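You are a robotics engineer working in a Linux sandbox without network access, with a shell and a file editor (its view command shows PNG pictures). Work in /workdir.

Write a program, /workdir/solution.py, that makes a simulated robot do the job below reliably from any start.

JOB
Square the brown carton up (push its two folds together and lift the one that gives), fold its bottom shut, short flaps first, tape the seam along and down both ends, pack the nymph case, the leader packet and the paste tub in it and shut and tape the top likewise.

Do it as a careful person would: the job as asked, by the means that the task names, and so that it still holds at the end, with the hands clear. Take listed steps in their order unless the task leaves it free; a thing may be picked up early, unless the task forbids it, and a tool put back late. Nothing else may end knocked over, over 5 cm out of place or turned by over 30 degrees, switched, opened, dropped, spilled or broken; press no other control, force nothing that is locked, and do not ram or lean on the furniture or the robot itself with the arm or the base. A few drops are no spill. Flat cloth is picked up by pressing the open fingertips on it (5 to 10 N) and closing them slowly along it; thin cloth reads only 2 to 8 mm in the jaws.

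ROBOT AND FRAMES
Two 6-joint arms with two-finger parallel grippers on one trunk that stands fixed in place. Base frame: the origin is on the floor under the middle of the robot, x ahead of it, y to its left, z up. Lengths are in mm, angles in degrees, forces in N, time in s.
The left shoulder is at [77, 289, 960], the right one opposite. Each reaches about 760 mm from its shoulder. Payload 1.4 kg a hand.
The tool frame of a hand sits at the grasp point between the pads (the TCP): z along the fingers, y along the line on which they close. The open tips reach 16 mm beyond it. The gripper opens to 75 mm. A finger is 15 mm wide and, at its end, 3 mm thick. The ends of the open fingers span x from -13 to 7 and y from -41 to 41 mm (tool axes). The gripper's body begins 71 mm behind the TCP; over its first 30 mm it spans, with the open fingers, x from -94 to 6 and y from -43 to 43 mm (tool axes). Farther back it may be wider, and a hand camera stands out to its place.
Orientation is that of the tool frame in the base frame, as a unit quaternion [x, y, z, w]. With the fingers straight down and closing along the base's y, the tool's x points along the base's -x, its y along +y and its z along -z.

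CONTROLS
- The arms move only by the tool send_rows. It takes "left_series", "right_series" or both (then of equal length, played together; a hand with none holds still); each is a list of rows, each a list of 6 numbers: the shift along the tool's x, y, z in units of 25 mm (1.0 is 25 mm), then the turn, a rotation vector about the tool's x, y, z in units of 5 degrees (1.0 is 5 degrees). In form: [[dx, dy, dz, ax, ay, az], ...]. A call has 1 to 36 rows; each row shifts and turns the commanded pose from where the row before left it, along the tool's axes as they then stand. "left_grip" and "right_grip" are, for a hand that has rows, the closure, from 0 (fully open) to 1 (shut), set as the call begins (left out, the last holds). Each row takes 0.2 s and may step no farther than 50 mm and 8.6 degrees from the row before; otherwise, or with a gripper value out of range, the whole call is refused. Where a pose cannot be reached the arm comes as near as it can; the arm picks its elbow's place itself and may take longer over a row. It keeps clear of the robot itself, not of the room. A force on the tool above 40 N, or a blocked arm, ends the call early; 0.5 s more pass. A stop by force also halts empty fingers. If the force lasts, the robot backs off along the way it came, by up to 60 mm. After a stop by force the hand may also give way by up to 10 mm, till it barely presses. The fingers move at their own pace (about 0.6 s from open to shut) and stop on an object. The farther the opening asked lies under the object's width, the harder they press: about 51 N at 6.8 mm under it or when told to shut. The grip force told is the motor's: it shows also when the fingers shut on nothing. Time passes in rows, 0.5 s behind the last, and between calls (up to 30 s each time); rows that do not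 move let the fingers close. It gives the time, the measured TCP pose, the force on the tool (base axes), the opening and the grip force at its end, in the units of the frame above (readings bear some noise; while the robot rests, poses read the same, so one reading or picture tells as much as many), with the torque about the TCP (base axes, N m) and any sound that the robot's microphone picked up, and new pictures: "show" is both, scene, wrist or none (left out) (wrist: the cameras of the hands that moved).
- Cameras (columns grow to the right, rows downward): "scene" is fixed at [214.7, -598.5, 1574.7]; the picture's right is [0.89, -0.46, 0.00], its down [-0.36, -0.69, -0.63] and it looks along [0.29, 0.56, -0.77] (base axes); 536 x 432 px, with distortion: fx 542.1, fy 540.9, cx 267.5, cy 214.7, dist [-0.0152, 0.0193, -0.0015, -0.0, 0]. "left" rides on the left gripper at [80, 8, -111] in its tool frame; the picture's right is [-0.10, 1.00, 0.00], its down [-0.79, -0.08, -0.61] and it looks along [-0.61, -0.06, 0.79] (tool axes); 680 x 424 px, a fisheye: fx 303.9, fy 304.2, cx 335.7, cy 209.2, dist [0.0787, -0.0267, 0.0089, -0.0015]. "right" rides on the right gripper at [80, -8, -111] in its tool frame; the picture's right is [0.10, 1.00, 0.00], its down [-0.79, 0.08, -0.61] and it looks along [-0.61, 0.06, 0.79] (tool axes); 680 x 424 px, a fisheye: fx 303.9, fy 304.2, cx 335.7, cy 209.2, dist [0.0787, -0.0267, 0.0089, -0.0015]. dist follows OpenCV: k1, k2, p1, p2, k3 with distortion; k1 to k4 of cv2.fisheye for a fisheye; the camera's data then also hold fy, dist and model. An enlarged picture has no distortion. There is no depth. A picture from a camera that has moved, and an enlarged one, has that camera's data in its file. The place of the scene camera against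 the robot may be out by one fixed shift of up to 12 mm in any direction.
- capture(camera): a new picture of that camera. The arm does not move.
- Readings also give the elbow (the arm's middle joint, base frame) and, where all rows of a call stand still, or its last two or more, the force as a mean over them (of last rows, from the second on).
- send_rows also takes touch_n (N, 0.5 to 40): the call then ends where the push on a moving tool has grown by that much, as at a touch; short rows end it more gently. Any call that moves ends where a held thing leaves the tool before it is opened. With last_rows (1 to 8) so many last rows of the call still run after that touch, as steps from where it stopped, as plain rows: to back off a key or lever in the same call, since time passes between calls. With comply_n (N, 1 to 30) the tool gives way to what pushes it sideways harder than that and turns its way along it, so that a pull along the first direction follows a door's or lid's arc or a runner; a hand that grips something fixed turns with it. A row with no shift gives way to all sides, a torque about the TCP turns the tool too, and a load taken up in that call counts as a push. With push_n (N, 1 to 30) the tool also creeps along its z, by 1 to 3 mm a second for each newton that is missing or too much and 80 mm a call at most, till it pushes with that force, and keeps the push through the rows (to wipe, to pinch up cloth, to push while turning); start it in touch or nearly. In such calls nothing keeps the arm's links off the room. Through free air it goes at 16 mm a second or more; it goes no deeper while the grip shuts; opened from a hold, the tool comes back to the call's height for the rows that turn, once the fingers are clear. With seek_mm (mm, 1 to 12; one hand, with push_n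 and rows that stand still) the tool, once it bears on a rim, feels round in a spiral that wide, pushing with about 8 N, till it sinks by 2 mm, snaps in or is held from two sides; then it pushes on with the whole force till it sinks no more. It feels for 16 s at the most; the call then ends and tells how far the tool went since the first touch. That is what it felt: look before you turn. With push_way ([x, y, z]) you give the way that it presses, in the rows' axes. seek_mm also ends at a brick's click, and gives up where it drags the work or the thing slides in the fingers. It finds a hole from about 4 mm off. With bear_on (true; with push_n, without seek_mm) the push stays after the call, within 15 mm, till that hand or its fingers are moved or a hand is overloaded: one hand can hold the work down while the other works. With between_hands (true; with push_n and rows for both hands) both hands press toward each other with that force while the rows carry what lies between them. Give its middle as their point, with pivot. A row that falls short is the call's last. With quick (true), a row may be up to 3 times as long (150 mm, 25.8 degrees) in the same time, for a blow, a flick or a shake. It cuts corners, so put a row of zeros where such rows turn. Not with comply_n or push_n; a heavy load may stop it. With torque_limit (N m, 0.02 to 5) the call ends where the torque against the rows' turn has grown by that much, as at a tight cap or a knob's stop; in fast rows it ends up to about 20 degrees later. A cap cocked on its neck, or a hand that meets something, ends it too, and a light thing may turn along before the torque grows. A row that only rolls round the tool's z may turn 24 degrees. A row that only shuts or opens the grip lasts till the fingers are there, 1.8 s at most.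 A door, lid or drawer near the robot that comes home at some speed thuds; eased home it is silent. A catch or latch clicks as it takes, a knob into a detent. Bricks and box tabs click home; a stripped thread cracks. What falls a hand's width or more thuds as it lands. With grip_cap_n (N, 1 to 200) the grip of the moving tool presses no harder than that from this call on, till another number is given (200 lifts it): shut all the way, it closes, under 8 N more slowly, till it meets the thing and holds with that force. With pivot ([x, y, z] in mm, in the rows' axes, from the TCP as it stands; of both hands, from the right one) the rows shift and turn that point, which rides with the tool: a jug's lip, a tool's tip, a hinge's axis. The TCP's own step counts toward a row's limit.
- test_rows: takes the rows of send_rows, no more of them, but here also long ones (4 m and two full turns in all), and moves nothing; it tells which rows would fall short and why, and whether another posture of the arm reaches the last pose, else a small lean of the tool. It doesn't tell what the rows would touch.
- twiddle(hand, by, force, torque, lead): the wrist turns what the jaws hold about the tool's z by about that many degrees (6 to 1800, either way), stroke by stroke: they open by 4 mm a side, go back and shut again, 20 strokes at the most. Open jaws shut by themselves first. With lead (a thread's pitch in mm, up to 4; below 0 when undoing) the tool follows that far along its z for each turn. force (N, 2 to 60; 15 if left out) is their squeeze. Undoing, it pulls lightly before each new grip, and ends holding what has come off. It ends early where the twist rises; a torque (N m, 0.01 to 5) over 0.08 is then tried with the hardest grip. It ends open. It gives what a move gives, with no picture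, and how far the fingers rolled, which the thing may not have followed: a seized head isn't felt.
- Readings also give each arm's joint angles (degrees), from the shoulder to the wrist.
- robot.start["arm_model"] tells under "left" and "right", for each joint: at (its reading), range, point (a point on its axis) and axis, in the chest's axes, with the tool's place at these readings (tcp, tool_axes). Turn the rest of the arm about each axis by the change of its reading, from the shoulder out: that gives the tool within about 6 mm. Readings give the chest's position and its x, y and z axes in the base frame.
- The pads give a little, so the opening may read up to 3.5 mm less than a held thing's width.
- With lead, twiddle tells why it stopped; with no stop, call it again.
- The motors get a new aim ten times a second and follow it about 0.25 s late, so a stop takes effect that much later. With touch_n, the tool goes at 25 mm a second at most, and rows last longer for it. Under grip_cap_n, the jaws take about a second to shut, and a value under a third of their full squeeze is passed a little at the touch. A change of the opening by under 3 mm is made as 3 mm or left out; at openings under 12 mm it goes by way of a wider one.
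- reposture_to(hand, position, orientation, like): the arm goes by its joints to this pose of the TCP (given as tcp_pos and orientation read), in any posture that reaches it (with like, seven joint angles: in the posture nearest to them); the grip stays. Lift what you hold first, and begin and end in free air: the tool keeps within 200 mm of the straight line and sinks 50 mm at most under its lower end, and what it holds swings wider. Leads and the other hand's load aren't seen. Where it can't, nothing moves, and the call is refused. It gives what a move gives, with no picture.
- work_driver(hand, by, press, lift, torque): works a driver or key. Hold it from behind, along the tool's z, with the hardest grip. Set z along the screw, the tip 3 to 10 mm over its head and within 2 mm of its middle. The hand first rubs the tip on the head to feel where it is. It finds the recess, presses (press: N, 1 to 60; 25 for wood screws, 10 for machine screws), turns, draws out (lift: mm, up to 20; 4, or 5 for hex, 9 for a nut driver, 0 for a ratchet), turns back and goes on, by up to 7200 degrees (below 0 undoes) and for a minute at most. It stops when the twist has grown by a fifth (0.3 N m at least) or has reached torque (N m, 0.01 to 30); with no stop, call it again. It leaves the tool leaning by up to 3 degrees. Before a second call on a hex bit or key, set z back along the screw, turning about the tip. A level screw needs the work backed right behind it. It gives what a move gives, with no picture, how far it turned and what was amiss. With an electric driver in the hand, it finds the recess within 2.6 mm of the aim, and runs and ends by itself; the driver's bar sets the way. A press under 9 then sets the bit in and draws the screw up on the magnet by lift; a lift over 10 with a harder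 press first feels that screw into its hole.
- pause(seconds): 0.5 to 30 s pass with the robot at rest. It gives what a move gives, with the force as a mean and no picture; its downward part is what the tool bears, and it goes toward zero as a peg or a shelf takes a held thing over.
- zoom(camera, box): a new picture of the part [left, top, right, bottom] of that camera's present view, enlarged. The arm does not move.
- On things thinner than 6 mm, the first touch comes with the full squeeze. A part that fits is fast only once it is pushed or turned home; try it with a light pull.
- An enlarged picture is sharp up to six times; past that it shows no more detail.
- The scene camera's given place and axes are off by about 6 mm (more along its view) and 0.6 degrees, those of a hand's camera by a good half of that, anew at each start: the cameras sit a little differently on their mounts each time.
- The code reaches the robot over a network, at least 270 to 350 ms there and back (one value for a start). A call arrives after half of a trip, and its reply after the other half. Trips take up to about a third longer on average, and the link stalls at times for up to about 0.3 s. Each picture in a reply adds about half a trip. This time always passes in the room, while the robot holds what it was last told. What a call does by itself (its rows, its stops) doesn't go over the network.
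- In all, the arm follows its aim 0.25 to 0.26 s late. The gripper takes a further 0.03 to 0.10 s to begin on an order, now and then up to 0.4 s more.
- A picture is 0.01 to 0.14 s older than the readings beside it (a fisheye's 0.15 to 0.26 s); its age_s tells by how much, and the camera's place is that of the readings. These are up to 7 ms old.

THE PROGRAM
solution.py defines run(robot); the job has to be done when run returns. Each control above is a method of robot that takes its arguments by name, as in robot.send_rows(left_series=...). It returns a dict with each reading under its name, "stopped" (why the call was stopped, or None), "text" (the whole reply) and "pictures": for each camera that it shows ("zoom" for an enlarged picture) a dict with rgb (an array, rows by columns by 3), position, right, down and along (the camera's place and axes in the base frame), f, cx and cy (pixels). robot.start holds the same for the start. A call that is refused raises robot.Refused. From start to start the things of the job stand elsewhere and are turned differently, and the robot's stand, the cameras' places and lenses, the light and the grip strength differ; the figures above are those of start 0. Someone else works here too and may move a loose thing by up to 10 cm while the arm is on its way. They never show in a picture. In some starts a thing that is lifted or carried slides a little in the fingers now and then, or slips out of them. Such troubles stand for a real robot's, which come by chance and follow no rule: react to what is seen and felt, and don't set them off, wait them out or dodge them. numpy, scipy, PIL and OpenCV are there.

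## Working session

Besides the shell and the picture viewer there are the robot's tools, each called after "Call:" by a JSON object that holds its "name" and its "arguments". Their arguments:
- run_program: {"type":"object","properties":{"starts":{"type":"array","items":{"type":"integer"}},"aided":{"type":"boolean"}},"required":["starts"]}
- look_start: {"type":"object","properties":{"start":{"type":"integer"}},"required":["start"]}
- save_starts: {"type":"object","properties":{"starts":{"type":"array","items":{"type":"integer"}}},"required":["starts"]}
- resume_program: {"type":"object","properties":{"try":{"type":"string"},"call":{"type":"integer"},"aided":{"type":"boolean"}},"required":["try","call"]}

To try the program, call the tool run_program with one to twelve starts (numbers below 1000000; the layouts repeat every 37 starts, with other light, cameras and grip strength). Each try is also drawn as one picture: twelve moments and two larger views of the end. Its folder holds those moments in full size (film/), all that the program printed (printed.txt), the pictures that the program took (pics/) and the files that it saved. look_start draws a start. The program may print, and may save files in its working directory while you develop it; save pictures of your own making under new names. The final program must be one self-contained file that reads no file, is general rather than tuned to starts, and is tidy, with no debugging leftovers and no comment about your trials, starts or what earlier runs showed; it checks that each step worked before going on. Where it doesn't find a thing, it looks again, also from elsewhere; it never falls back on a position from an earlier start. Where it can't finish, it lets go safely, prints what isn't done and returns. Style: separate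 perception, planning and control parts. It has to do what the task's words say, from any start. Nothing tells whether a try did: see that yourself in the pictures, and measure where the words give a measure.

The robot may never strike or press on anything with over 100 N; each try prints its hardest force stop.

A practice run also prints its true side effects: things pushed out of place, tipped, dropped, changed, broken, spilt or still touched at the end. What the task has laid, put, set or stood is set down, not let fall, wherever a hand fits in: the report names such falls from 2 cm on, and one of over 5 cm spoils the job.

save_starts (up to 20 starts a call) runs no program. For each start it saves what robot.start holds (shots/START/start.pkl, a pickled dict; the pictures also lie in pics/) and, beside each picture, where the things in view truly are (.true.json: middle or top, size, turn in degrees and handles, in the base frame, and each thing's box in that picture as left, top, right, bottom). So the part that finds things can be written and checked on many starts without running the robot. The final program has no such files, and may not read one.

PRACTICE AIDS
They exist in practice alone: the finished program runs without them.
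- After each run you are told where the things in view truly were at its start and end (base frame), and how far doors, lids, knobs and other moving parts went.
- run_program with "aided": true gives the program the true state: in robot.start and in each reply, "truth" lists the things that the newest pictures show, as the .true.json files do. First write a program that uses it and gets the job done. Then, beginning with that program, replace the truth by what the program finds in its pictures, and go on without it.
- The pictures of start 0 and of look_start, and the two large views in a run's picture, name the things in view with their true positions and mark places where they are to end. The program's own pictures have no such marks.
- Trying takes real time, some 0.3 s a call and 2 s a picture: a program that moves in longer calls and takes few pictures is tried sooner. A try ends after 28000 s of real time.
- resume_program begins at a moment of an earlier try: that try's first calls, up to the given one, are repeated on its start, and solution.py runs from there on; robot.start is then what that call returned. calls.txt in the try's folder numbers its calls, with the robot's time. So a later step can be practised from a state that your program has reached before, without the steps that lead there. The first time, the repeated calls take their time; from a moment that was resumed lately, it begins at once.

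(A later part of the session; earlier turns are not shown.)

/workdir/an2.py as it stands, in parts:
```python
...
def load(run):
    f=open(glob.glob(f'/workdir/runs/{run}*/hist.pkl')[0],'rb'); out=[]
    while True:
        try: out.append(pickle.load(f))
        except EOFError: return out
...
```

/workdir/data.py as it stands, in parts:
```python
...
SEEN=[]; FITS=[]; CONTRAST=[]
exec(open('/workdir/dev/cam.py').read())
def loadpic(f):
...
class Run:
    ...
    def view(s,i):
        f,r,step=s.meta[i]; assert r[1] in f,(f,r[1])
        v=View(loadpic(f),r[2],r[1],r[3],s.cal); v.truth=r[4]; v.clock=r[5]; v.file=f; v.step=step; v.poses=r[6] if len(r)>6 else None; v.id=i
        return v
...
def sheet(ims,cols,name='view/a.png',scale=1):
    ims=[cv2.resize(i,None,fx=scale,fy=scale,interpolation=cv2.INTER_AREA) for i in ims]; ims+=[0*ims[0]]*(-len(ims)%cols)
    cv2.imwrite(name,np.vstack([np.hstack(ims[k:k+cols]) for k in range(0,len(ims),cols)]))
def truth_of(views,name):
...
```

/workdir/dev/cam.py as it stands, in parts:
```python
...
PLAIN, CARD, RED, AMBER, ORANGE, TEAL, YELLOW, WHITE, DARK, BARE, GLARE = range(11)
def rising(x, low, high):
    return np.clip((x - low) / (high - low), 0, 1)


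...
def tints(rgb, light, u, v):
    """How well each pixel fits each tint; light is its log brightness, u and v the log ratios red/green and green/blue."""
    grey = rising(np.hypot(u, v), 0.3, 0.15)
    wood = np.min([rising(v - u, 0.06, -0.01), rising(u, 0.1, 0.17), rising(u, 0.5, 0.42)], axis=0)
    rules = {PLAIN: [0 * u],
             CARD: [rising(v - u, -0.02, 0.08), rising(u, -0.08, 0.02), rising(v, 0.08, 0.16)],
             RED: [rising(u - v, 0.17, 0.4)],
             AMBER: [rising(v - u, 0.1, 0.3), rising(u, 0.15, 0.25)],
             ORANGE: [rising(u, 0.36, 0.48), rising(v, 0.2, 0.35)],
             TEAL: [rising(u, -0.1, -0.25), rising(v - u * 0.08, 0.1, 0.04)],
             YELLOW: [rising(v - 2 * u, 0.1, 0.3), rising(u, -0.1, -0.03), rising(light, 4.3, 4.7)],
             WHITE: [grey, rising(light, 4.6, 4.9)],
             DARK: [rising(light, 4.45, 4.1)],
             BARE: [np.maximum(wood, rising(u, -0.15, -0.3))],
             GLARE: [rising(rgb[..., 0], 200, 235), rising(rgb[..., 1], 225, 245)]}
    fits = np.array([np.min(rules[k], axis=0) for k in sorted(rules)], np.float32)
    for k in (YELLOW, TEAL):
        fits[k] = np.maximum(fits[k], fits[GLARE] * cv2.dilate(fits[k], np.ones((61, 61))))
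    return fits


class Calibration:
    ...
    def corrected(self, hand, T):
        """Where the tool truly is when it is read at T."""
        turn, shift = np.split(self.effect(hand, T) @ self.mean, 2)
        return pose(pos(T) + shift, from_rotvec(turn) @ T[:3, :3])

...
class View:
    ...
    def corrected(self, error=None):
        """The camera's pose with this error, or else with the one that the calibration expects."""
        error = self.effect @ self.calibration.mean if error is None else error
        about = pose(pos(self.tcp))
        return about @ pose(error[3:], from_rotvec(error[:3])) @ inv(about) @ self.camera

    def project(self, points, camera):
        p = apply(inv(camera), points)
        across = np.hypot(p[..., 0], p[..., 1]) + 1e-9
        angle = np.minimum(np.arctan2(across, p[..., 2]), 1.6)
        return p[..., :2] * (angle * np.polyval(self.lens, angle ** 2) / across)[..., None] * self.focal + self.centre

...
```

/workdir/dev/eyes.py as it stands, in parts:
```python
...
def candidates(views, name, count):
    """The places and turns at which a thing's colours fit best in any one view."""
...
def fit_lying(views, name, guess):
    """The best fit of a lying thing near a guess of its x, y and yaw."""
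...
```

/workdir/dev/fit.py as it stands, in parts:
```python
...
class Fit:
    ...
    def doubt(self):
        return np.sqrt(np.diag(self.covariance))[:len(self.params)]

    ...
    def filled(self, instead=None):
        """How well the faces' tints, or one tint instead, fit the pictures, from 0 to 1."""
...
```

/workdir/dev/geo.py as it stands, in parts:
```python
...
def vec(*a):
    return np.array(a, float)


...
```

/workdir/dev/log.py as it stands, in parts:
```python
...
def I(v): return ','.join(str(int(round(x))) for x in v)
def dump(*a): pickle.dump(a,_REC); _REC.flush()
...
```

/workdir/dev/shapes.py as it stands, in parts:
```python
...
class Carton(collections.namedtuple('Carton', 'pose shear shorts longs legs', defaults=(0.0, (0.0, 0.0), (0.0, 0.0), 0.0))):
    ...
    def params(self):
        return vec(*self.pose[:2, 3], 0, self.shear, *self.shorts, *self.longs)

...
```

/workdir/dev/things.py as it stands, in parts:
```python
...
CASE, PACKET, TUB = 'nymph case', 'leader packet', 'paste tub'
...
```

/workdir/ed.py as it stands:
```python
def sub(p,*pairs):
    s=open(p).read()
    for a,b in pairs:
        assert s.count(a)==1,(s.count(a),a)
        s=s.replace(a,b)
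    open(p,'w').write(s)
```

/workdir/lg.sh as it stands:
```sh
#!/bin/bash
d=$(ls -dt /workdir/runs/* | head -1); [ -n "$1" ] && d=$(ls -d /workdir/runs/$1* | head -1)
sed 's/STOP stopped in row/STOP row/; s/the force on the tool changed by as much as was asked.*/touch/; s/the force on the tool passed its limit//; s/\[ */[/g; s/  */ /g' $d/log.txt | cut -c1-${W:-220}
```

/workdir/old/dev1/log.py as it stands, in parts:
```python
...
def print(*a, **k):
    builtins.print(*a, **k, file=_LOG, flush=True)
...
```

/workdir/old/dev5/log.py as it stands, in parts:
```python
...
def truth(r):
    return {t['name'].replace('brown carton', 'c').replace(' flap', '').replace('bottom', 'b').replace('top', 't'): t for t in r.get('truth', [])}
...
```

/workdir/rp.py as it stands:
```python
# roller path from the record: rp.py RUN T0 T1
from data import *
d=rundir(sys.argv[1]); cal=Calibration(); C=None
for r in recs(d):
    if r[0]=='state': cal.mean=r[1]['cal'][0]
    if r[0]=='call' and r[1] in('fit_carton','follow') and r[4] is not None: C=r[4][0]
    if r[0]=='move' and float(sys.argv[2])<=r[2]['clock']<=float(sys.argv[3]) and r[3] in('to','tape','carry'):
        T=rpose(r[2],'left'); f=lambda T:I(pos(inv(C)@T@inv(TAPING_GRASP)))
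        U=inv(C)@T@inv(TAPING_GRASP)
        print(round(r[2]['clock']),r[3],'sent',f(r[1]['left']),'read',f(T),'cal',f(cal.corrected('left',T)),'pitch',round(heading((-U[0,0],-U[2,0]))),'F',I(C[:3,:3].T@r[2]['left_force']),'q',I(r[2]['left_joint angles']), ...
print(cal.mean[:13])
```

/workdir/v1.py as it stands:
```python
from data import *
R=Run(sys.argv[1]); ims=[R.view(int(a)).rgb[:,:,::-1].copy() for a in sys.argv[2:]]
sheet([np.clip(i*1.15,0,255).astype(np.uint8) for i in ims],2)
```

```bash
cd /workdir; W=150 ./lg.sh 086_start37 | awk '/^#73[0-9]/{p=1} /^#77[0-9]/{p=0} p' | cut -c1-130; for r in 086_start37 086_start40 086_start54 086_start55 086_start59 085_start10; do echo $r; ./lg.sh $r | grep 'roller pred' | sed 's/.*true \([^ ]*\).*/\1/' | awk -F, '{printf "%s:%s ", $1,$2} $1>88{print ""}'; echo; done
```

```text
#731 tape l 312,69,1166 d12,16,-13 r2,1,-2 F1,0,-3 w22 m48 
#734 to l 376,-15,1140 d11,17,-28 r4,3,-1 F-2,2,-5 w22 m58 
 > follow v62 451,17,846 yaw26 sh2 S98,98 L90,90 err 1,-5 -1 f-1,0,0,-1,0 [401 0.76 0.98]
 > roller pred -66,16,101 seen - true -70,17,86 [401 0.76 0.98]
#736 to l 385,-26,1124 d11,16,-22 r4,2,-1 F-1,1,-3 w22 m57 
#737 to l 381,-30,1120 d11,16,-24 r4,2,-1 F2,-1,-3 w22 m56 
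 > follow v63 451,17,846 yaw25 sh2 S98,98 L90,90 err 1,-5 -1 f-1,0,0,-1,0 [461 0.82 0.99]
 > roller pred -77,-1,80 seen -83,-1,68 true -81,-1,67 [235 0.74 0.80]
#740 to l 348,-48,1134 d13,13,-20 r3,1,-1 F2,-1,-3 w22 m54 
#742 to l 344,-40,1088 d12,18,-26 r5,2,0 F0,0,-2 w22 m45 
#744 to l 349,-42,1053 d12,18,-28 r5,2,0 F0,0,-3 w22 m40 
#746 to l 361,-39,1056 d-6,9,-34 r2,9,-4 F-6,-1,-5 w22 m42 rip
#747 to l 363,-40,1079 d-2,9,-36 r2,9,-4 F-3,-3,-7 w22 m45 rip
#749 to l 363,-35,1101 d-2,7,-31 r2,8,-4 F-4,-2,-5 w22 m48 rip
#750 to l 358,-31,1107 d10,12,-22 r2,3,-1 F0,0,-6 w22 m48 rip
#752 to l 344,-36,1122 d13,15,-24 r3,2,-1 F-1,0,-6 w22 m51 
#753 to l 343,-39,1121 d11,15,-24 r3,3,-1 F2,-1,-4 w22 m50 
#756 to l 341,-40,1107 d16,11,19 r-3,-5,-1 F-2,1,8 w22 m47 
 > follow v64 454,16,846 yaw28 sh1 S98,98 L90,90 err -2,-3 -1 f-1,0,0,-1,0 [452 0.77 0.98]
 > roller pred -96,13,60 seen -97,17,60 true -93,16,59 [230 0.92 0.83]
#758 to l 365,-46,1102 d15,11,12 r-2,-4,-1 F-4,4,5 w22 m50 
 > follow v65 455,16,846 yaw28 sh2 S98,98 L90,90 err -1,-4 -1 f-1,0,0,-1,0 [449 0.77 0.99]
 > roller pred -61,6,60 seen -57,17,59 true -55,18,60 [176 0.70 0.74]
#761 to l 394,-47,1100 d19,14,9 r0,-5,0 F-4,2,6 w22 m54 
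 > follow v66 456,16,846 yaw28 sh1 S98,98 L90,90 err 0,-3 -1 f-2,0,0,-1,0 [412 0.71 0.98]
 > roller pred -35,4,60 seen -38,16,59 true -35,17,61 [153 0.68 0.79]
#764 to l 427,-48,1098 d14,10,8 r0,-4,-1 F-3,1,6 w22 m60 
#766 leave_seam r 492,55,928 d6,2,2 r0,-1,-1 F-5,-2,-1 w0 m23 
#768 leave_seam r 519,-45,927 d2,3,-4 r0,0,0 F4,0,0 w0 m28 
 > follow v67 457,17,846 yaw28 sh2 S98,98 L90,90 err 1,-2 -1 f-1,0,0,-1,0 [265 0.71 0.99]
 > roller pred -22,-3,60 seen - true -21,14,61 [24 0.35 0.93]
086_start37
-68:14 -79:-3 -87:11 -61:4 -32:-2 -14:-6 19:-2 50:-5 67:-4 81:-2 91:2 
-70:17 -81:-1 -93:16 -55:18 -35:17 -21:14 17:14 49:18 66:19 82:21 100:22 
-75:25 -79:5 -94:18 -57:20 -36:18 
086_start40
-57:24 -77:-3 -82:9 -65:0 -39:-1 -21:-5 7:-6 31:-5 50:3 63:2 83:-2 -68:42 -80:0 -82:2 -68:-2 -41:-2 -29:-4 -1:-1 16:-4 41:-1 61:-7 81:-11 
086_start54
-91:11 -86:1 -88:4 -67:3 -35:0 -15:-5 10:-2 31:-5 46:-2 61:4 71:-1 -99:32 -85:4 -84:-2 -73:0 -39:-3 -18:-7 11:-5 33:-9 48:-7 60:-6 77:-8 
086_start55
-62:16 -75:-4 -87:-4 -60:-1 -36:-3 -17:-5 10:-7 35:-7 55:-1 68:-4 81:-5 -64:10 -72:-6 -83:2 -66:-2 -38:-2 -16:-6 10:-1 41:-3 60:1 77:-1 87:-2 
086_start59
-56:-14 -69:-7 -87:3 -63:-3 -30:-2 -14:-11 25:-5 58:-6 73:-4 79:0 86:3 
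085_start10
-94:-6 -78:-10 -88:2 -62:0 -29:0 -12:-8 17:-2 48:-4 53:0 61:2 72:7 -105:6 -77:-8 -79:-7 -65:-4 -39:-1 -16:-5 15:1 41:1 49:-1 60:1 76:-2 
```

```bash
cd /workdir; W=150 ./lg.sh 086_start37 | awk '/^#78[0-9]/{p=1} /^#81[0-9]/{p=0} p' | cut -c1-130; python3 rp.py 086_start37 780 800; grep -n "steady" k*.py | head
```

```text
#782 to l 642,93,1065 d9,1,1 r-2,5,-1 F1,-1,8 w22 m30 
#784 steady r 453,-25,931 d0,0,-1 r1,1,1 F4,1,1 w0 m20 
#786 steady r 453,-32,908 d0,10,17 r5,1,0 F0,-2,14 w0 m22 
 > follow v71 454,22,846 yaw28 sh2 S98,98 L90,90 err 0,-1 -1 f-1,0,0,-1,0 [345 0.80 0.96]
 > roller pred 72,-5,60 seen - true 82,21,61 [89 0.53 0.77]
#789 to l 678,117,1042 d9,-1,-5 r-2,6,-1 F-5,-1,5 w22 m26 
 > follow v72 453,23,846 yaw28 sh2 S98,98 L90,90 err -1,0 -1 f-1,0,0,-1,0 [389 0.89 0.96]
 > roller pred 89,-3,60 seen - true 100,22,60 [78 0.48 0.76]
#791 to l 694,129,1031 d17,3,-14 r1,-1,0 F-6,-1,-4 w22 m21 
#792 retreat l 716,140,1040 d17,2,-10 r1,-3,0 F-2,0,-4 w22 m-2 !left hand ous far as the arm can: row 3 (row 3: the arm is stretch
#795 retreat l 724,140,1016 d18,9,-5 r1,-1,1 F-13,-1,-8 w22 m3 !STOP row 6 (left hand): at 40 N (the readings are from after the !
#802 carry l 497,414,949 d4,14,0 r2,-2,0 F4,2,-3 w22 m11 
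#806 carry l 496,410,788 d1,9,4 r2,-1,0 F-1,0,-4 w22 m29 
#808 release l 492,415,759 d4,8,5 r2,-2,0 F-2,-1,-4 w22 m29 
#809 release l 494,413,760 d7,6,6 r1,-2,0 F-2,0,0 w60 m29 
782 to sent 114,-15,40 read 82,-16,58 cal 90,-24,55 pitch 48 F 1,-1,8 q 4,43,0,69,-18,30,39 
789 to sent 134,-13,37 read 99,-14,56 cal 106,-24,54 pitch 37 F -5,1,5 q 1,57,0,52,-14,27,49 
791 to sent 143,-12,36 read 140,-15,28 cal 147,-23,26 pitch 45 F -6,2,-4 q 0,60,0,46,-12,27,41 
[ 0.3 -0.2 -0.2  3.5  1.3 -1.6  5.   0.  -0.2  0.1 -1.8  2.4 -7.8]
k20.py:6:    for n,T in dict(hold=hold_pose(C,49,18,14),leave1=hold_pose(C,61.5,18),leave2=hold_pose(C,67.5,-90),st0=shifted(steady_pose(C,25),-50*C[:3,1]),st1=steady_pose(C,18),st2=steady_pose(C,0,12),l90=long_pose(C,-1,90,8),lift=long_pose(C,-1,90,lift=70),lift2=long_pose(C,1,90,lift=70)).items():
```

```bash
cd /workdir; python3 v1.py 086_start37 66 67 71 72; cat k20.py env.py
```

```text
exec(''.join(open(f'dev/{n}.py').read() for n in ('geo','things','plan')))
np.set_printoptions(precision=0,suppress=True)
for dx in (0,50,100):
    x,y,yaw=work_spot(275+dx,585+dx); C=placed(x,y,ON_FLAPS,yaw+1)
    print(dx)
    for n,T in dict(hold=hold_pose(C,49,18,14),leave1=hold_pose(C,61.5,18),leave2=hold_pose(C,67.5,-90),st0=shifted(steady_pose(C,25),-50*C[:3,1]),st1=steady_pose(C,18),st2=steady_pose(C,0,12),l90=long_pose(C,-1,90,8),lift=long_pose(C,-1,90,lift=70),lift2=long_pose(C,1,90,lift=70)).items():
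        q,m=joints('right',T); print(' ',n,pos(T),q,round(m))
import os,glob,pickle,sys
from res import recs
_src=''.join(open(f'/workdir/dev/{n}.py').read()+'\n' for n in ('geo','things','plan'))
exec(_src)
np.set_printoptions(precision=1, suppress=True, linewidth=200)
def I(v): return ','.join(str(int(round(x))) for x in v)
def rundir(r): return sorted(glob.glob(f'/workdir/runs/{r}*'))[0]
def rpose(r,h): return pose(r[h+'_tcp_pos'],Rotation.from_quat(r[h+'_orientation']).as_matrix())
```

View /workdir/view/a.png

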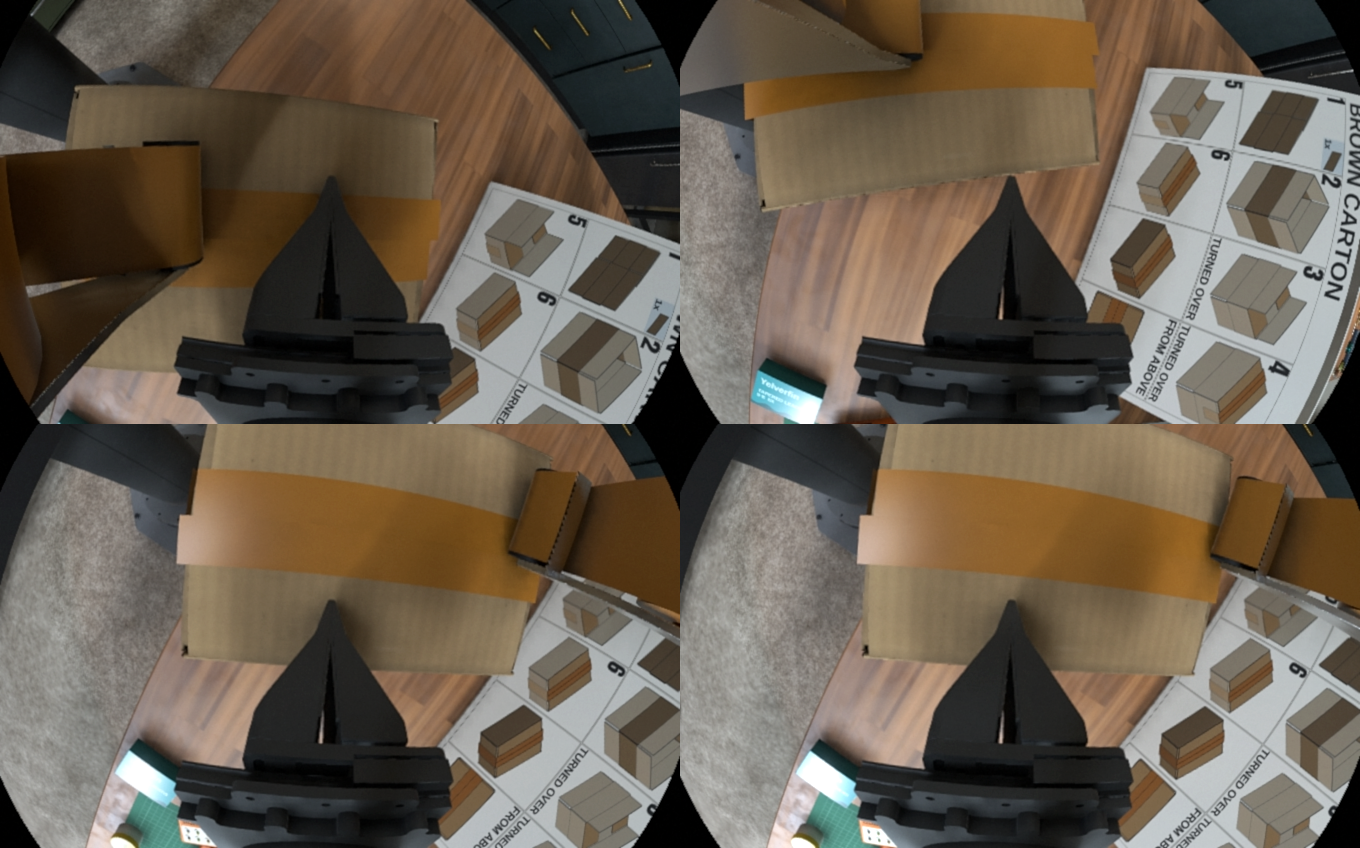

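```bash
cd /workdir; W=150 ./lg.sh 086_start71 | awk '/^drag nymph/{p=1} p' | head -24 | cut -c1-140; W=150 ./lg.sh 086_start71 | grep -E '^drag|^aside|tape ground'; cat t13.py
```

```text
drag nymph case 738,-156,743 -240,13,0 12
#142 drag_nearer r 727,-163,814 d1,-4,-12 r0,0,0 F-6,-1,1 w0 m18 
#143 drag_nearer r 730,-163,771 d4,-4,-10 r0,0,0 F1,-1,1 w0 m20 
#145 drag_nearer r 728,-159,774 d2,-1,-7 r0,-1,0 F2,0,-1 w0 m23 
#146 drag_nearer r 729,-160,775 d3,-1,-6 r0,-1,0 F-4,-1,0 w0 m23 touch 
#153 drag_nearer r 462,-159,754 d-1,-6,-8 r0,0,-1 F1,1,-2 w0 m61 
#154 drag_nearer r 499,-142,760 d6,-3,-2 r0,-2,0 F-2,-1,1 w0 m71 
#156 drag_nearer r 485,-149,754 d1,-5,-7 r0,0,0 F2,1,-2 w0 m68 
#158 drag_nearer r 496,-147,862 d6,-1,-5 r1,-1,0 F0,0,-2 w0 m69 
#161 watch r 402,-197,930 d7,-4,-4 r0,-2,-1 F0,1,0 w75 m38 
 > find v21 nymph None! [-5 0.37 0.29] [55 0.50 0.43] [38 0.46 0.35]
#164 watch r 412,-261,972 d5,-3,-1 r0,-1,-2 F-3,0,-2 w75 m23 
 > find v22 nymph None! [26 0.56 0.28] [26 0.55 0.29] [21 0.52 0.25]
#168 watch r 331,-484,1032 d3,5,-3 r1,-1,-2 F1,-1,-1 w75 m5 
#173 watch r 244,-426,1034 d-1,4,-1 r1,-1,1 F0,-1,1 w75 m5 
#177 watch r 282,-177,1035 d2,-7,0 r1,0,0 F-2,-1,-2 w75 m8 
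 > find v23 nymph None! [0 0.00 0.00] [39 0.61 0.29] [49 0.62 0.29]
#181 watch r 299,-399,1035 d-1,1,0 r0,-1,-1 F-1,-1,-1 w75 m7 
#186 watch r 401,-303,1034 d3,-3,0 r0,-1,-1 F-3,0,-1 w75 m5 
#191 watch r 252,-129,1033 d3,-8,-2 r1,0,1 F2,1,2 w75 m6 
 > find v26 nymph None! [473 0.86 0.38] [41 0.68 0.28] [-23 0.16 0.32]
!! ~~~~~~~~~~~~^^^^^^
 File "solution.py", line 1601, in see_item
 self.items[name] = self.see_lying(name, self.items[name], ('right',))
tape ground 345.0 680.0 0,1,0,3,1,-1,2 0,0,0,3,2,-3,-2
aside paste tub 459,-46,746 yaw0 410,-583,746 yaw-159 30
drag leader packet 549,-86,744 -73,-32,0 20
aside leader packet 475,-117,744 yaw62 425,-486,744 yaw-27 30
drag nymph case 738,-156,743 -240,13,0 12
from data import *
import multiprocessing as mp
def work(n):
    R=Run(n)
    c=[c for c in R.calls if c[0]=='Ground'][0]
    vs=[R.view(i) for i in c[1]]
    loose={name:find(vs,name) for name in (FLAT,GUN,CASE,PACKET,TUB)}
    G=Ground(vs,{k:v for k,v in loose.items() if v is not None})
    T={}
    for v in vs: T.update(v.truth)
    acc=0; W=0
    for v in vs:
        maps,sharp=from_above(v,[v.rgb[...,k].astype(np.float32) for k in range(3)],TABLE)
        acc=acc+np.dstack(maps)*sharp[...,None]**2; W=W+sharp**2
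    m=acc/(W[...,None]+1e-9); m[G.clearance<0]*=(0.5,0.5,1.0); m[G.clearance<0]+=(0,0,60)
    for x in (G.edge,G.back): m[int((x-150)/5),::3]=255
    a=m[::-1,::-1,2::-1].clip(0,255).astype(np.uint8)
    return cv2.resize(a,None,fx=1.5,fy=1.5),f"{n} edge {G.edge} ({T['scrap tray']['centre'][0]-185}) back {G.back} ({T.get('carton leaflet',dict(centre=[120]))['centre'][0]-120}) {[k for k,v in loose.items() if v is None]}"
if __name__=='__main__':
    with mp.Pool(2) as p: r=p.map(work,sys.argv[1:],1)
    print('\n'.join(x[1] for x in r)); sheet([x[0] for x in r],2)
```

```bash
cd /workdir; python3 v1.py 086_start71 20 21; W=150 ./lg.sh 086_start71 | grep -E 'find v(20|19|0) '
```

```text
 > find v0 flat c 517,183,730 yaw2 err -2,0 0 [1108 0.98 0.96] [1253 0.98 0.96] [448 0.96 0.97]
 > find v0 tape g 706,450,759 yaw-10 err 6,-1 -1 [1605 0.98 0.90] [585 0.77 0.75] [991 0.77 0.57]
 > find v0 nymph None! [194 0.55 0.09] [0 0.00 0.00] [9 0.52 0.00]
 > find v0 leader 544,-90,744 yaw59 err -1,-2 -3 [408 0.95 0.88] [329 0.94 0.88] [325 0.94 0.87]
 > find v0 paste None! [321 0.95 0.70] [271 0.95 0.35] [59 0.68 0.34]
 > find v0 flat c 517,182,730 yaw2 err -2,-1 0 [2653 0.99 0.98]
 > find v0 tape g 706,451,759 yaw-9 err 5,-1 -0 [1846 0.98 0.91]
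 > find v0 nymph 725,-158,743 yaw-102 err -8,-1 -2 [285 0.93 0.85] [410 0.57 0.15] [475 0.95 0.84]
 > find v0 leader 545,-89,744 yaw61 err 0,-1 -1 [1030 0.98 0.88]
 > find v0 paste 455,-50,746 yaw0 err -1,-3 0 [1091 0.98 0.84] [354 0.95 0.37] [0 0.00 0.00]
 > find v19 leader 429,-485,744 yaw-27 err 3,-4 -1 [267 0.93 0.97]
 > find v20 nymph 738,-156,743 yaw-101 err 5,1 -1 [381 0.95 0.88]
```

View /workdir/view/a.png

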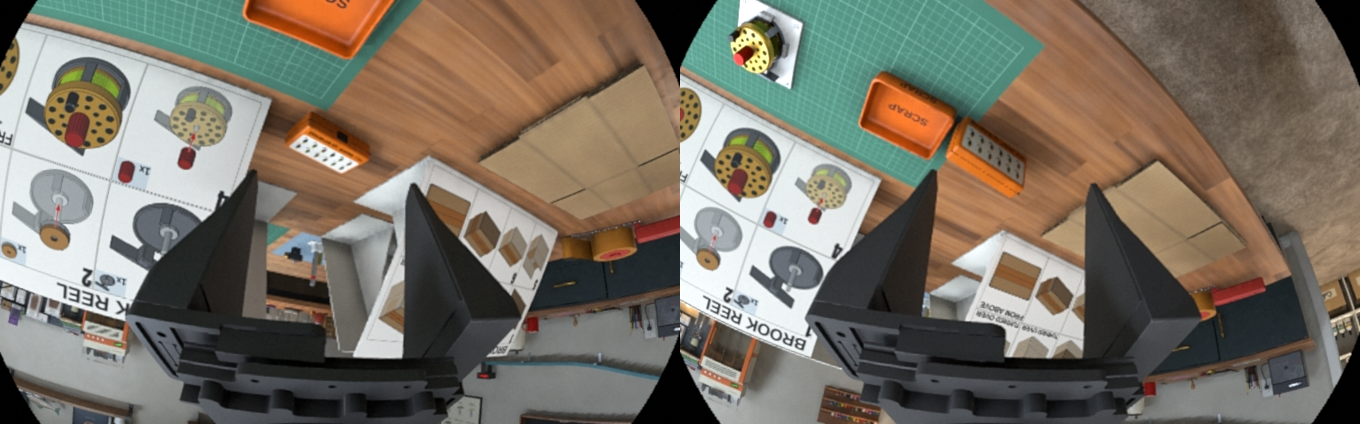

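```bash
cd /workdir; for r in 086_start59 086_start55 086_start71 086_start40 086_start54 086_start37; do W=150 ./lg.sh $r | grep -E 'find v[0-9]* paste' | sed "s/^/${r#086_start}/" | cut -c1-110; done; sed -n 1,40p t7.py
```

```text
59 > find v0 paste 408,-59,746 yaw-0 err -2,1 0 [325 0.95 0.79] [224 0.93 0.26] [65 0.76 0.29]
59 > find v0 paste 407,-59,746 yaw-0 err -3,1 0 [1042 0.98 0.81]
59 > find v12 paste None! [155 0.91 0.63] [34 0.64 0.25] [-13 0.21 0.00]
59 > find v13 paste 408,-59,746 yaw-0 err -2,1 0 [154 0.89 0.96]
59 > find v14 paste 410,-58,746 yaw-0 err 0,2 0 [252 0.93 0.84]
59 > find v15 paste 361,-548,746 yaw-69 err -5,-1 0 [185 0.91 0.83]
59 > find v86 paste 355,-549,746 yaw-69 err -11,-2 0 [185 0.91 0.85]
59 > find v87 paste None! [257 0.92 0.57] [109 0.90 0.28] [68 0.80 0.22]
59 > find v88 paste 357,-549,746 yaw-69 err -9,-2 0 [169 0.90 0.81]
59 > find v89 paste None! [266 0.89 0.72] [113 0.91 0.27] [67 0.78 0.24]
59 > find v90 paste 357,-549,746 yaw-69 err -9,-2 0 [176 0.90 0.88]
59 > find v91 paste None! [257 0.89 0.55] [118 0.91 0.24] [2 0.39 0.00]
59 > find v92 paste 356,-548,746 yaw-69 err -10,-1 0 [185 0.91 0.87]
59 > find v93 paste None! [251 0.91 0.44] [56 0.78 0.24] [110 0.89 0.22]
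59 > find v94 paste 356,-547,746 yaw-69 err -10,0 0 [176 0.90 0.84]
59 > find v95 paste None! [260 0.91 0.59] [129 0.91 0.29] [54 0.72 0.24]
59 > find v96 paste 355,-547,746 yaw-69 err -11,0 0 [181 0.90 0.83]
59 > find v97 paste None! [256 0.92 0.54] [128 0.91 0.29] [17 0.44 0.01]
59 > find v98 paste 355,-546,746 yaw-69 err -11,1 0 [181 0.90 0.82]
59 > find v99 paste None! [258 0.89 0.56] [100 0.83 0.20] [55 0.74 0.25]
59 > find v100 paste 356,-546,746 yaw-69 err -10,1 0 [175 0.90 0.84]
59 > find v101 paste None! [254 0.91 0.51] [123 0.91 0.28] [12 0.47 0.01]
59 > find v102 paste 356,-545,746 yaw-69 err -10,2 0 [182 0.90 0.86]
55 > find v0 paste 356,-216,746 yaw0 err -4,-2 0 [500 0.94 0.94] [92 0.86 0.67] [161 0.94 0.03]
55 > find v6 paste 356,-215,746 yaw0 err -4,-1 0 [161 0.90 0.91]
55 > find v7 paste None! [253 0.94 0.67] [49 0.68 0.40] [-64 0.09 0.00]
55 > find v8 paste None! [144 0.90 0.67] [57 0.73 0.43] [34 0.76 0.03]
55 > find v9 paste 354,-217,746 yaw0 err -6,-3 0 [179 0.90 0.97]
55 > find v10 paste None! [261 0.93 0.69] [60 0.77 0.42] [-48 0.00 0.00]
55 > find v11 paste 355,-214,746 yaw0 err -5,0 0 [156 0.90 0.86]
55 > find v12 paste 357,-214,746 yaw0 err -3,0 0 [278 0.94 0.87]
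55 > find v13 paste 330,-521,746 yaw-54 err -2,2 0 [180 0.91 0.89]
55 > find v76 paste 322,-522,746 yaw-54 err -10,1 0 [178 0.90 0.91]
55 > find v77 paste 328,-521,746 yaw-54 err -4,2 0 [281 0.94 0.89]
71 > find v0 paste None! [321 0.95 0.70] [271 0.95 0.35] [59 0.68 0.34]
71 > find v0 paste 455,-50,746 yaw0 err -1,-3 0 [1091 0.98 0.84] [354 0.95 0.37] [0 0.00 0.00]
71 > find v12 paste 456,-49,746 yaw0 err 0,-2 0 [170 0.90 0.84]
71 > find v13 paste 459,-46,746 yaw0 err 3,1 0 [306 0.94 0.93]
71 > find v14 paste 411,-583,746 yaw-159 err -3,-2 0 [142 0.89 0.84]
40 > find v0 paste 256,-88,746 yaw0 err 1,-2 0 [444 0.95 0.92] [246 0.95 0.46] [123 0.78 0.31]
40 > find v6 paste 256,-84,746 yaw0 err 1,2 0 [178 0.90 0.92]
40 > find v7 paste 257,-85,746 yaw0 err 2,1 0 [263 0.94 0.78]
40 > find v8 paste 314,-509,746 yaw-84 err -3,-1 0 [175 0.90 0.85]
40 > find v77 paste 305,-506,746 yaw-84 err -12,2 0 [178 0.90 0.85]
40 > find v78 paste 311,-508,746 yaw-84 err -6,0 0 [262 0.93 0.81]
54 > find v0 paste 307,-296,746 yaw-0 err -3,-3 0 [377 0.94 0.96] [184 0.94 0.16] [80 0.86 0.13]
54 > find v73 paste 303,-299,746 yaw-0 err -7,-6 0 [191 0.90 0.96]
54 > find v74 paste 308,-295,746 yaw-0 err -2,-2 0 [290 0.90 0.79]
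37 > find v0 paste 417,-248,746 yaw0 err -1,-1 0 [460 0.96 0.94] [182 0.91 0.10] [103 0.86 0.79]
37 > find v6 paste 418,-248,746 yaw0 err 0,-1 0 [188 0.91 0.89]
37 > find v7 paste 418,-249,746 yaw0 err 0,-2 0 [291 0.94 0.73]
37 > find v8 paste 415,-502,746 yaw-45 err 0,-2 0 [153 0.88 0.88]
# replay the finders
from data import *
import multiprocessing as mp
NAME={'find_flat':FLAT,'find_gun':GUN}
def work(n):
    R=Run(n); out=[]; cache={}
    for fn,ids,args,res,step in R.calls:
        if fn not in('find_flat','find_gun','find_item') or step>int(sys.argv[1]): continue
        name=NAME.get(fn) or args[0]; guess=args[-1] if args else None
        vs=[cache.setdefault(i,None) or R.view(i) for i in ids]; cache=dict(zip(ids,vs))
        t=time.time(); T=find(vs,name,guess); t=time.time()-t
        s=f'{n[4:]} {step} {ids[0]}+{len(ids)} {name[:6]} {"g" if guess is not None else "-"} t{t:.1f} '
        tr=truth_of(vs,name); tr=res if tr is None else tr
        if T is None: s+='NONE'
        elif tr is not None:
            d=apply(T,MIDDLE[name])-apply(tr,MIDDLE[name]); dy=0 if name==TUB else wrap(heading(T[:3,0])-heading(tr[:3,0]),180 if name in SIZE else 360)
            s+=f'err {I(d[:2])} {dy:.0f}'+(' BAD' if np.hypot(*d[:2])>25 or abs(dy)>8 else '')
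        s+=' | '+' '.join(f'[{f.score:.0f} {f.share:.2f} {f.filled():.2f} {I(f.doubt())} L{f.lead:.0f}]' for f in FITS)
        out.append(s)
    out.append(f'{n} cal {R.cal.mean[:7]} {R.cal.mean[13:20]}')
    return out
if __name__=='__main__':
    with mp.Pool(2) as p: print('\n'.join(sum(p.map(work,sys.argv[2:],1),[])))
```

```bash
cd /workdir; cat > v2.py <<'E'
# crops round the tub with its yellow tint
from data import *
ims=[]
for run,ids in (('086_start59',(12,87,93,86)),('086_start55',(7,8)),('086_start37',(7,)),('086_start54',(74,))):
    R=Run(run)
    for i in ids:
        v=R.view(i); p=v.project(vec(*v.truth[TUB]['centre']),v.corrected()).astype(int)
        sl=np.s_[max(p[1]-55,0):max(p[1]-55,0)+110,p[0]-55:p[0]+55]
        t=np.uint8(255*np.dstack([v.tints[YELLOW]]*3))
        ims.append(np.vstack([v.rgb[:,:,::-1][sl],t[sl]]))
        c=v.rgb[sl][35:75,35:75].reshape(-1,3); print(run,i,np.percentile(c,(20,50,80),axis=0).astype(int).tolist())
sheet(ims,8,scale=1.5)
E
python3 v2.py
```

```text
086_start59 12 [[151, 136, 110], [210, 193, 137], [244, 227, 174]]
086_start59 87 [[118, 103, 16], [144, 124, 21], [153, 134, 26]]
086_start59 93 [[105, 92, 15], [135, 117, 19], [147, 128, 24]]
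086_start59 86 [[90, 88, 35], [184, 165, 42], [216, 190, 67]]
086_start55 7 [[167, 144, 24], [184, 161, 66], [225, 212, 151]]
086_start55 8 [[185, 154, 127], [238, 233, 174], [242, 239, 228]]
086_start37 7 [[134, 119, 22], [170, 152, 24], [174, 156, 31]]
086_start54 74 [[155, 132, 17], [184, 157, 24], [196, 167, 30]]
```

View /workdir/view/a.png

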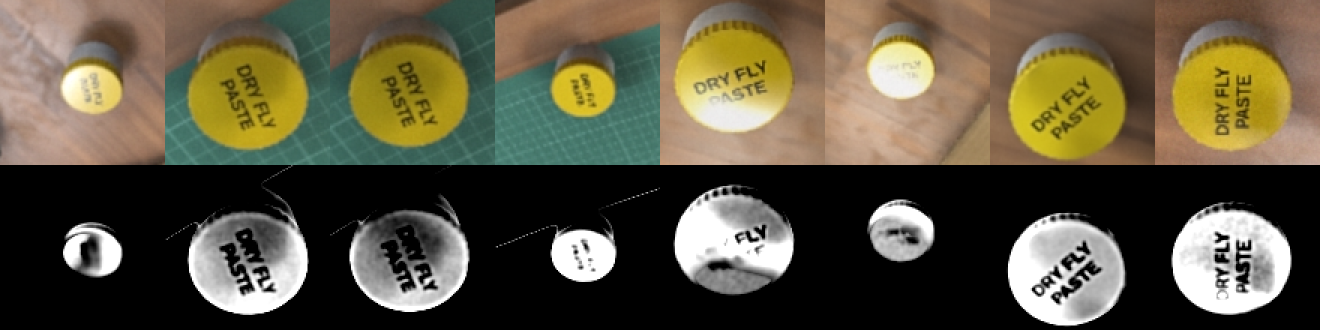

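```bash
cd /workdir; python3 - <<'E'
from ed import sub
sub('dev/cam.py',
("YELLOW: [rising(v - 2 * u, 0.1, 0.3), rising(u, -0.1, -0.03), rising(light, 4.3, 4.7)],","YELLOW: [rising(v - 2 * u, 0.1, 0.3), rising(u, -0.1, -0.03), rising(rgb[..., 0], 60, 95)],"),
("GLARE: [rising(rgb[..., 0], 200, 235), rising(rgb[..., 1], 225, 245)]}","GLARE: [rising(rgb[..., 0], 200, 235), rising(rgb[..., 1], 225, 245)]}"))
E
cat > t14.py <<'E'
from data import *
import multiprocessing as mp
def work(n):
    R=Run(n); out=[]
    for fn,ids,args,res,step in R.calls:
        if fn not in('find','find_item') or args[0]!=TUB: continue
        vs=[R.view(i) for i in ids]; tr=truth_of(vs,TUB)
        if tr is None: continue
        places=candidates(vs,TUB,3)
        for p in places:
            f=fit_lying(vs,TUB,p); ok=np.hypot(*(f.params[:2]-tr[:2,3]))<25
            if ok or (f.share>0.7 and f.filled()>0.35): out.append((ok,n,ids[0],len(ids),round(f.score),round(f.share,2),round(f.filled(),2),round(f.filled(RED),3),round(f.doubt()[:2].max()),I(f.params[:2]),I(tr[:2,3])))
    return out
if __name__=='__main__':
    with mp.Pool(2) as p: r=sum(p.map(work,sys.argv[1:],1),[])
    pickle.dump(r,open('t14.pkl','wb'))
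    T=sorted((x for x in r if x[0]),key=lambda x:x[6]); F=sorted((x for x in r if not x[0]),key=lambda x:-x[6])
    print(len(T),len(F))
    for x in T[:12]: print(*x)
    for x in F[:25]: print(*x)
E
export OMP_NUM_THREADS=1; time python3 t14.py $(cd runs; ls -d 07[5-9]* 08* | tr '\n' ' ')
```

```text
153 121
True 086_start55 10 1 53 0.6 0.5 0.0 4 370,-219 360,-214
True 086_start71 0 6 181 0.92 0.65 0.0 11 463,-49 456,-47
True 075_start34 0 4 149 0.91 0.66 0.0 11 461,-47 456,-47
True 086_start59 12 1 150 0.88 0.68 0.0 10 403,-57 410,-60
True 086_start55 8 1 144 0.88 0.7 0.0 8 351,-225 360,-214
True 086_start71 0 6 327 0.95 0.75 0.0 9 459,-59 456,-47
True 086_start55 7 1 260 0.93 0.83 0.0 4 354,-220 360,-214
True 077_start3 75 1 202 0.92 0.84 0.0 10 273,-475 284,-491
True 077_start3 75 1 185 0.91 0.84 0.0 10 276,-475 284,-491
True 086_start55 10 1 267 0.94 0.84 0.0 4 354,-219 360,-214
True 079_start3 80 1 175 0.91 0.85 0.0 10 267,-437 282,-452
True 077_start0 9 1 150 0.9 0.86 0.0 8 433,-260 421,-252
False 086_start37 8 1 49 0.74 0.95 0.0 24 602,-686 415,-500
False 086_start40 6 1 210 0.91 0.95 0.0 12 255,-113 255,-86
False 086_start55 9 1 183 0.9 0.94 0.0 10 345,-234 360,-214
False 076_start3 6 1 204 0.91 0.93 0.0 12 252,-113 255,-86
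False 077_start3 6 1 198 0.91 0.93 0.0 12 252,-113 255,-86
False 078_start3 6 1 200 0.91 0.93 0.0 12 252,-113 255,-86
False 079_start3 6 1 193 0.91 0.93 0.0 12 252,-112 255,-86
False 079_start3 8 1 196 0.91 0.93 0.0 12 252,-100 255,-70
False 075_start3 4 1 169 0.9 0.91 0.0 10 240,-107 255,-86
False 086_start40 77 1 187 0.91 0.9 0.0 11 300,-489 317,-508
False 077_start17 0 6 98 0.83 0.8 0.033 18 451,-619 310,-293
False 078_start17 0 6 103 0.84 0.8 0.03 18 453,-620 310,-293
False 078_start17 0 6 111 0.88 0.8 0.064 11 432,-599 310,-293
False 079_start17 0 6 111 0.85 0.8 0.065 12 430,-598 310,-293
False 079_start17 0 6 105 0.84 0.79 0.036 18 450,-619 310,-293
False 079_start18 8 1 99 0.85 0.79 0.086 15 432,-632 332,-525
False 077_start17 0 6 111 0.88 0.78 0.076 11 431,-599 310,-293
False 083_start10 14 1 120 0.88 0.78 0.086 13 434,-537 334,-517
False 085_start10 34 1 128 0.88 0.77 0.096 13 435,-539 334,-517
False 076_start18 8 1 92 0.84 0.76 0.093 15 434,-634 332,-525
False 077_start18 8 1 88 0.84 0.76 0.09 16 436,-637 332,-524
False 078_start18 8 1 100 0.85 0.76 0.083 15 432,-632 332,-524
False 078_start18 66 1 76 0.82 0.75 0.077 16 437,-637 332,-524
False 086_start55 13 1 82 0.83 0.74 0.084 15 426,-630 332,-523
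False 086_start55 76 1 85 0.83 0.74 0.105 15 425,-629 332,-523
real	0m38.706s
user	1m12.259s
sys	0m1.781s
```

```bash
cd /workdir; python3 - <<'E'
import pickle,numpy as np
r=pickle.load(open('t14.pkl','rb'))
d=lambda x: np.hypot(*(np.array(x[-1].split(','),float)-np.array(x[-2].split(','),float)))
F=sorted((x for x in r if d(x)>45 and x[7]<0.03 and x[5]>0.72),key=lambda x:-x[6])
for x in F[:16]: print(*x)
print(max(x[7] for x in r if d(x)<45))
E
```

```text
False 086_start37 8 1 49 0.74 0.95 0.0 24 602,-686 415,-500
False 078_start0 8 1 80 0.82 0.73 0.009 19 579,-682 440,-539
False 077_start0 8 1 87 0.81 0.72 0.003 21 601,-669 421,-252
False 076_start0 8 1 69 0.79 0.7 0.02 20 581,-681 441,-537
False 081_start0 47 1 47 0.75 0.7 0.0 21 575,-671 440,-538
False 077_start0 11 1 73 0.8 0.68 0.012 20 582,-683 440,-539
False 078_start18 67 1 116 0.89 0.68 0.0 11 450,-649 332,-524
False 079_start0 8 1 69 0.79 0.68 0.013 20 580,-680 440,-538
False 083_start10 14 1 81 0.79 0.68 0.0 20 603,-673 334,-517
False 086_start37 6 1 91 0.86 0.68 0.003 22 610,-677 418,-247
False 076_start0 6 1 87 0.84 0.67 0.012 21 593,-667 418,-247
False 079_start0 6 1 92 0.87 0.67 0.017 20 586,-658 418,-247
False 077_start0 6 1 91 0.87 0.66 0.018 20 585,-661 418,-247
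False 078_start0 6 1 91 0.87 0.66 0.013 21 592,-664 418,-247
False 077_start0 9 1 83 0.81 0.65 0.006 21 592,-668 421,-252
False 085_start10 34 1 77 0.86 0.57 0.0 25 739,-603 334,-517
0.0
```

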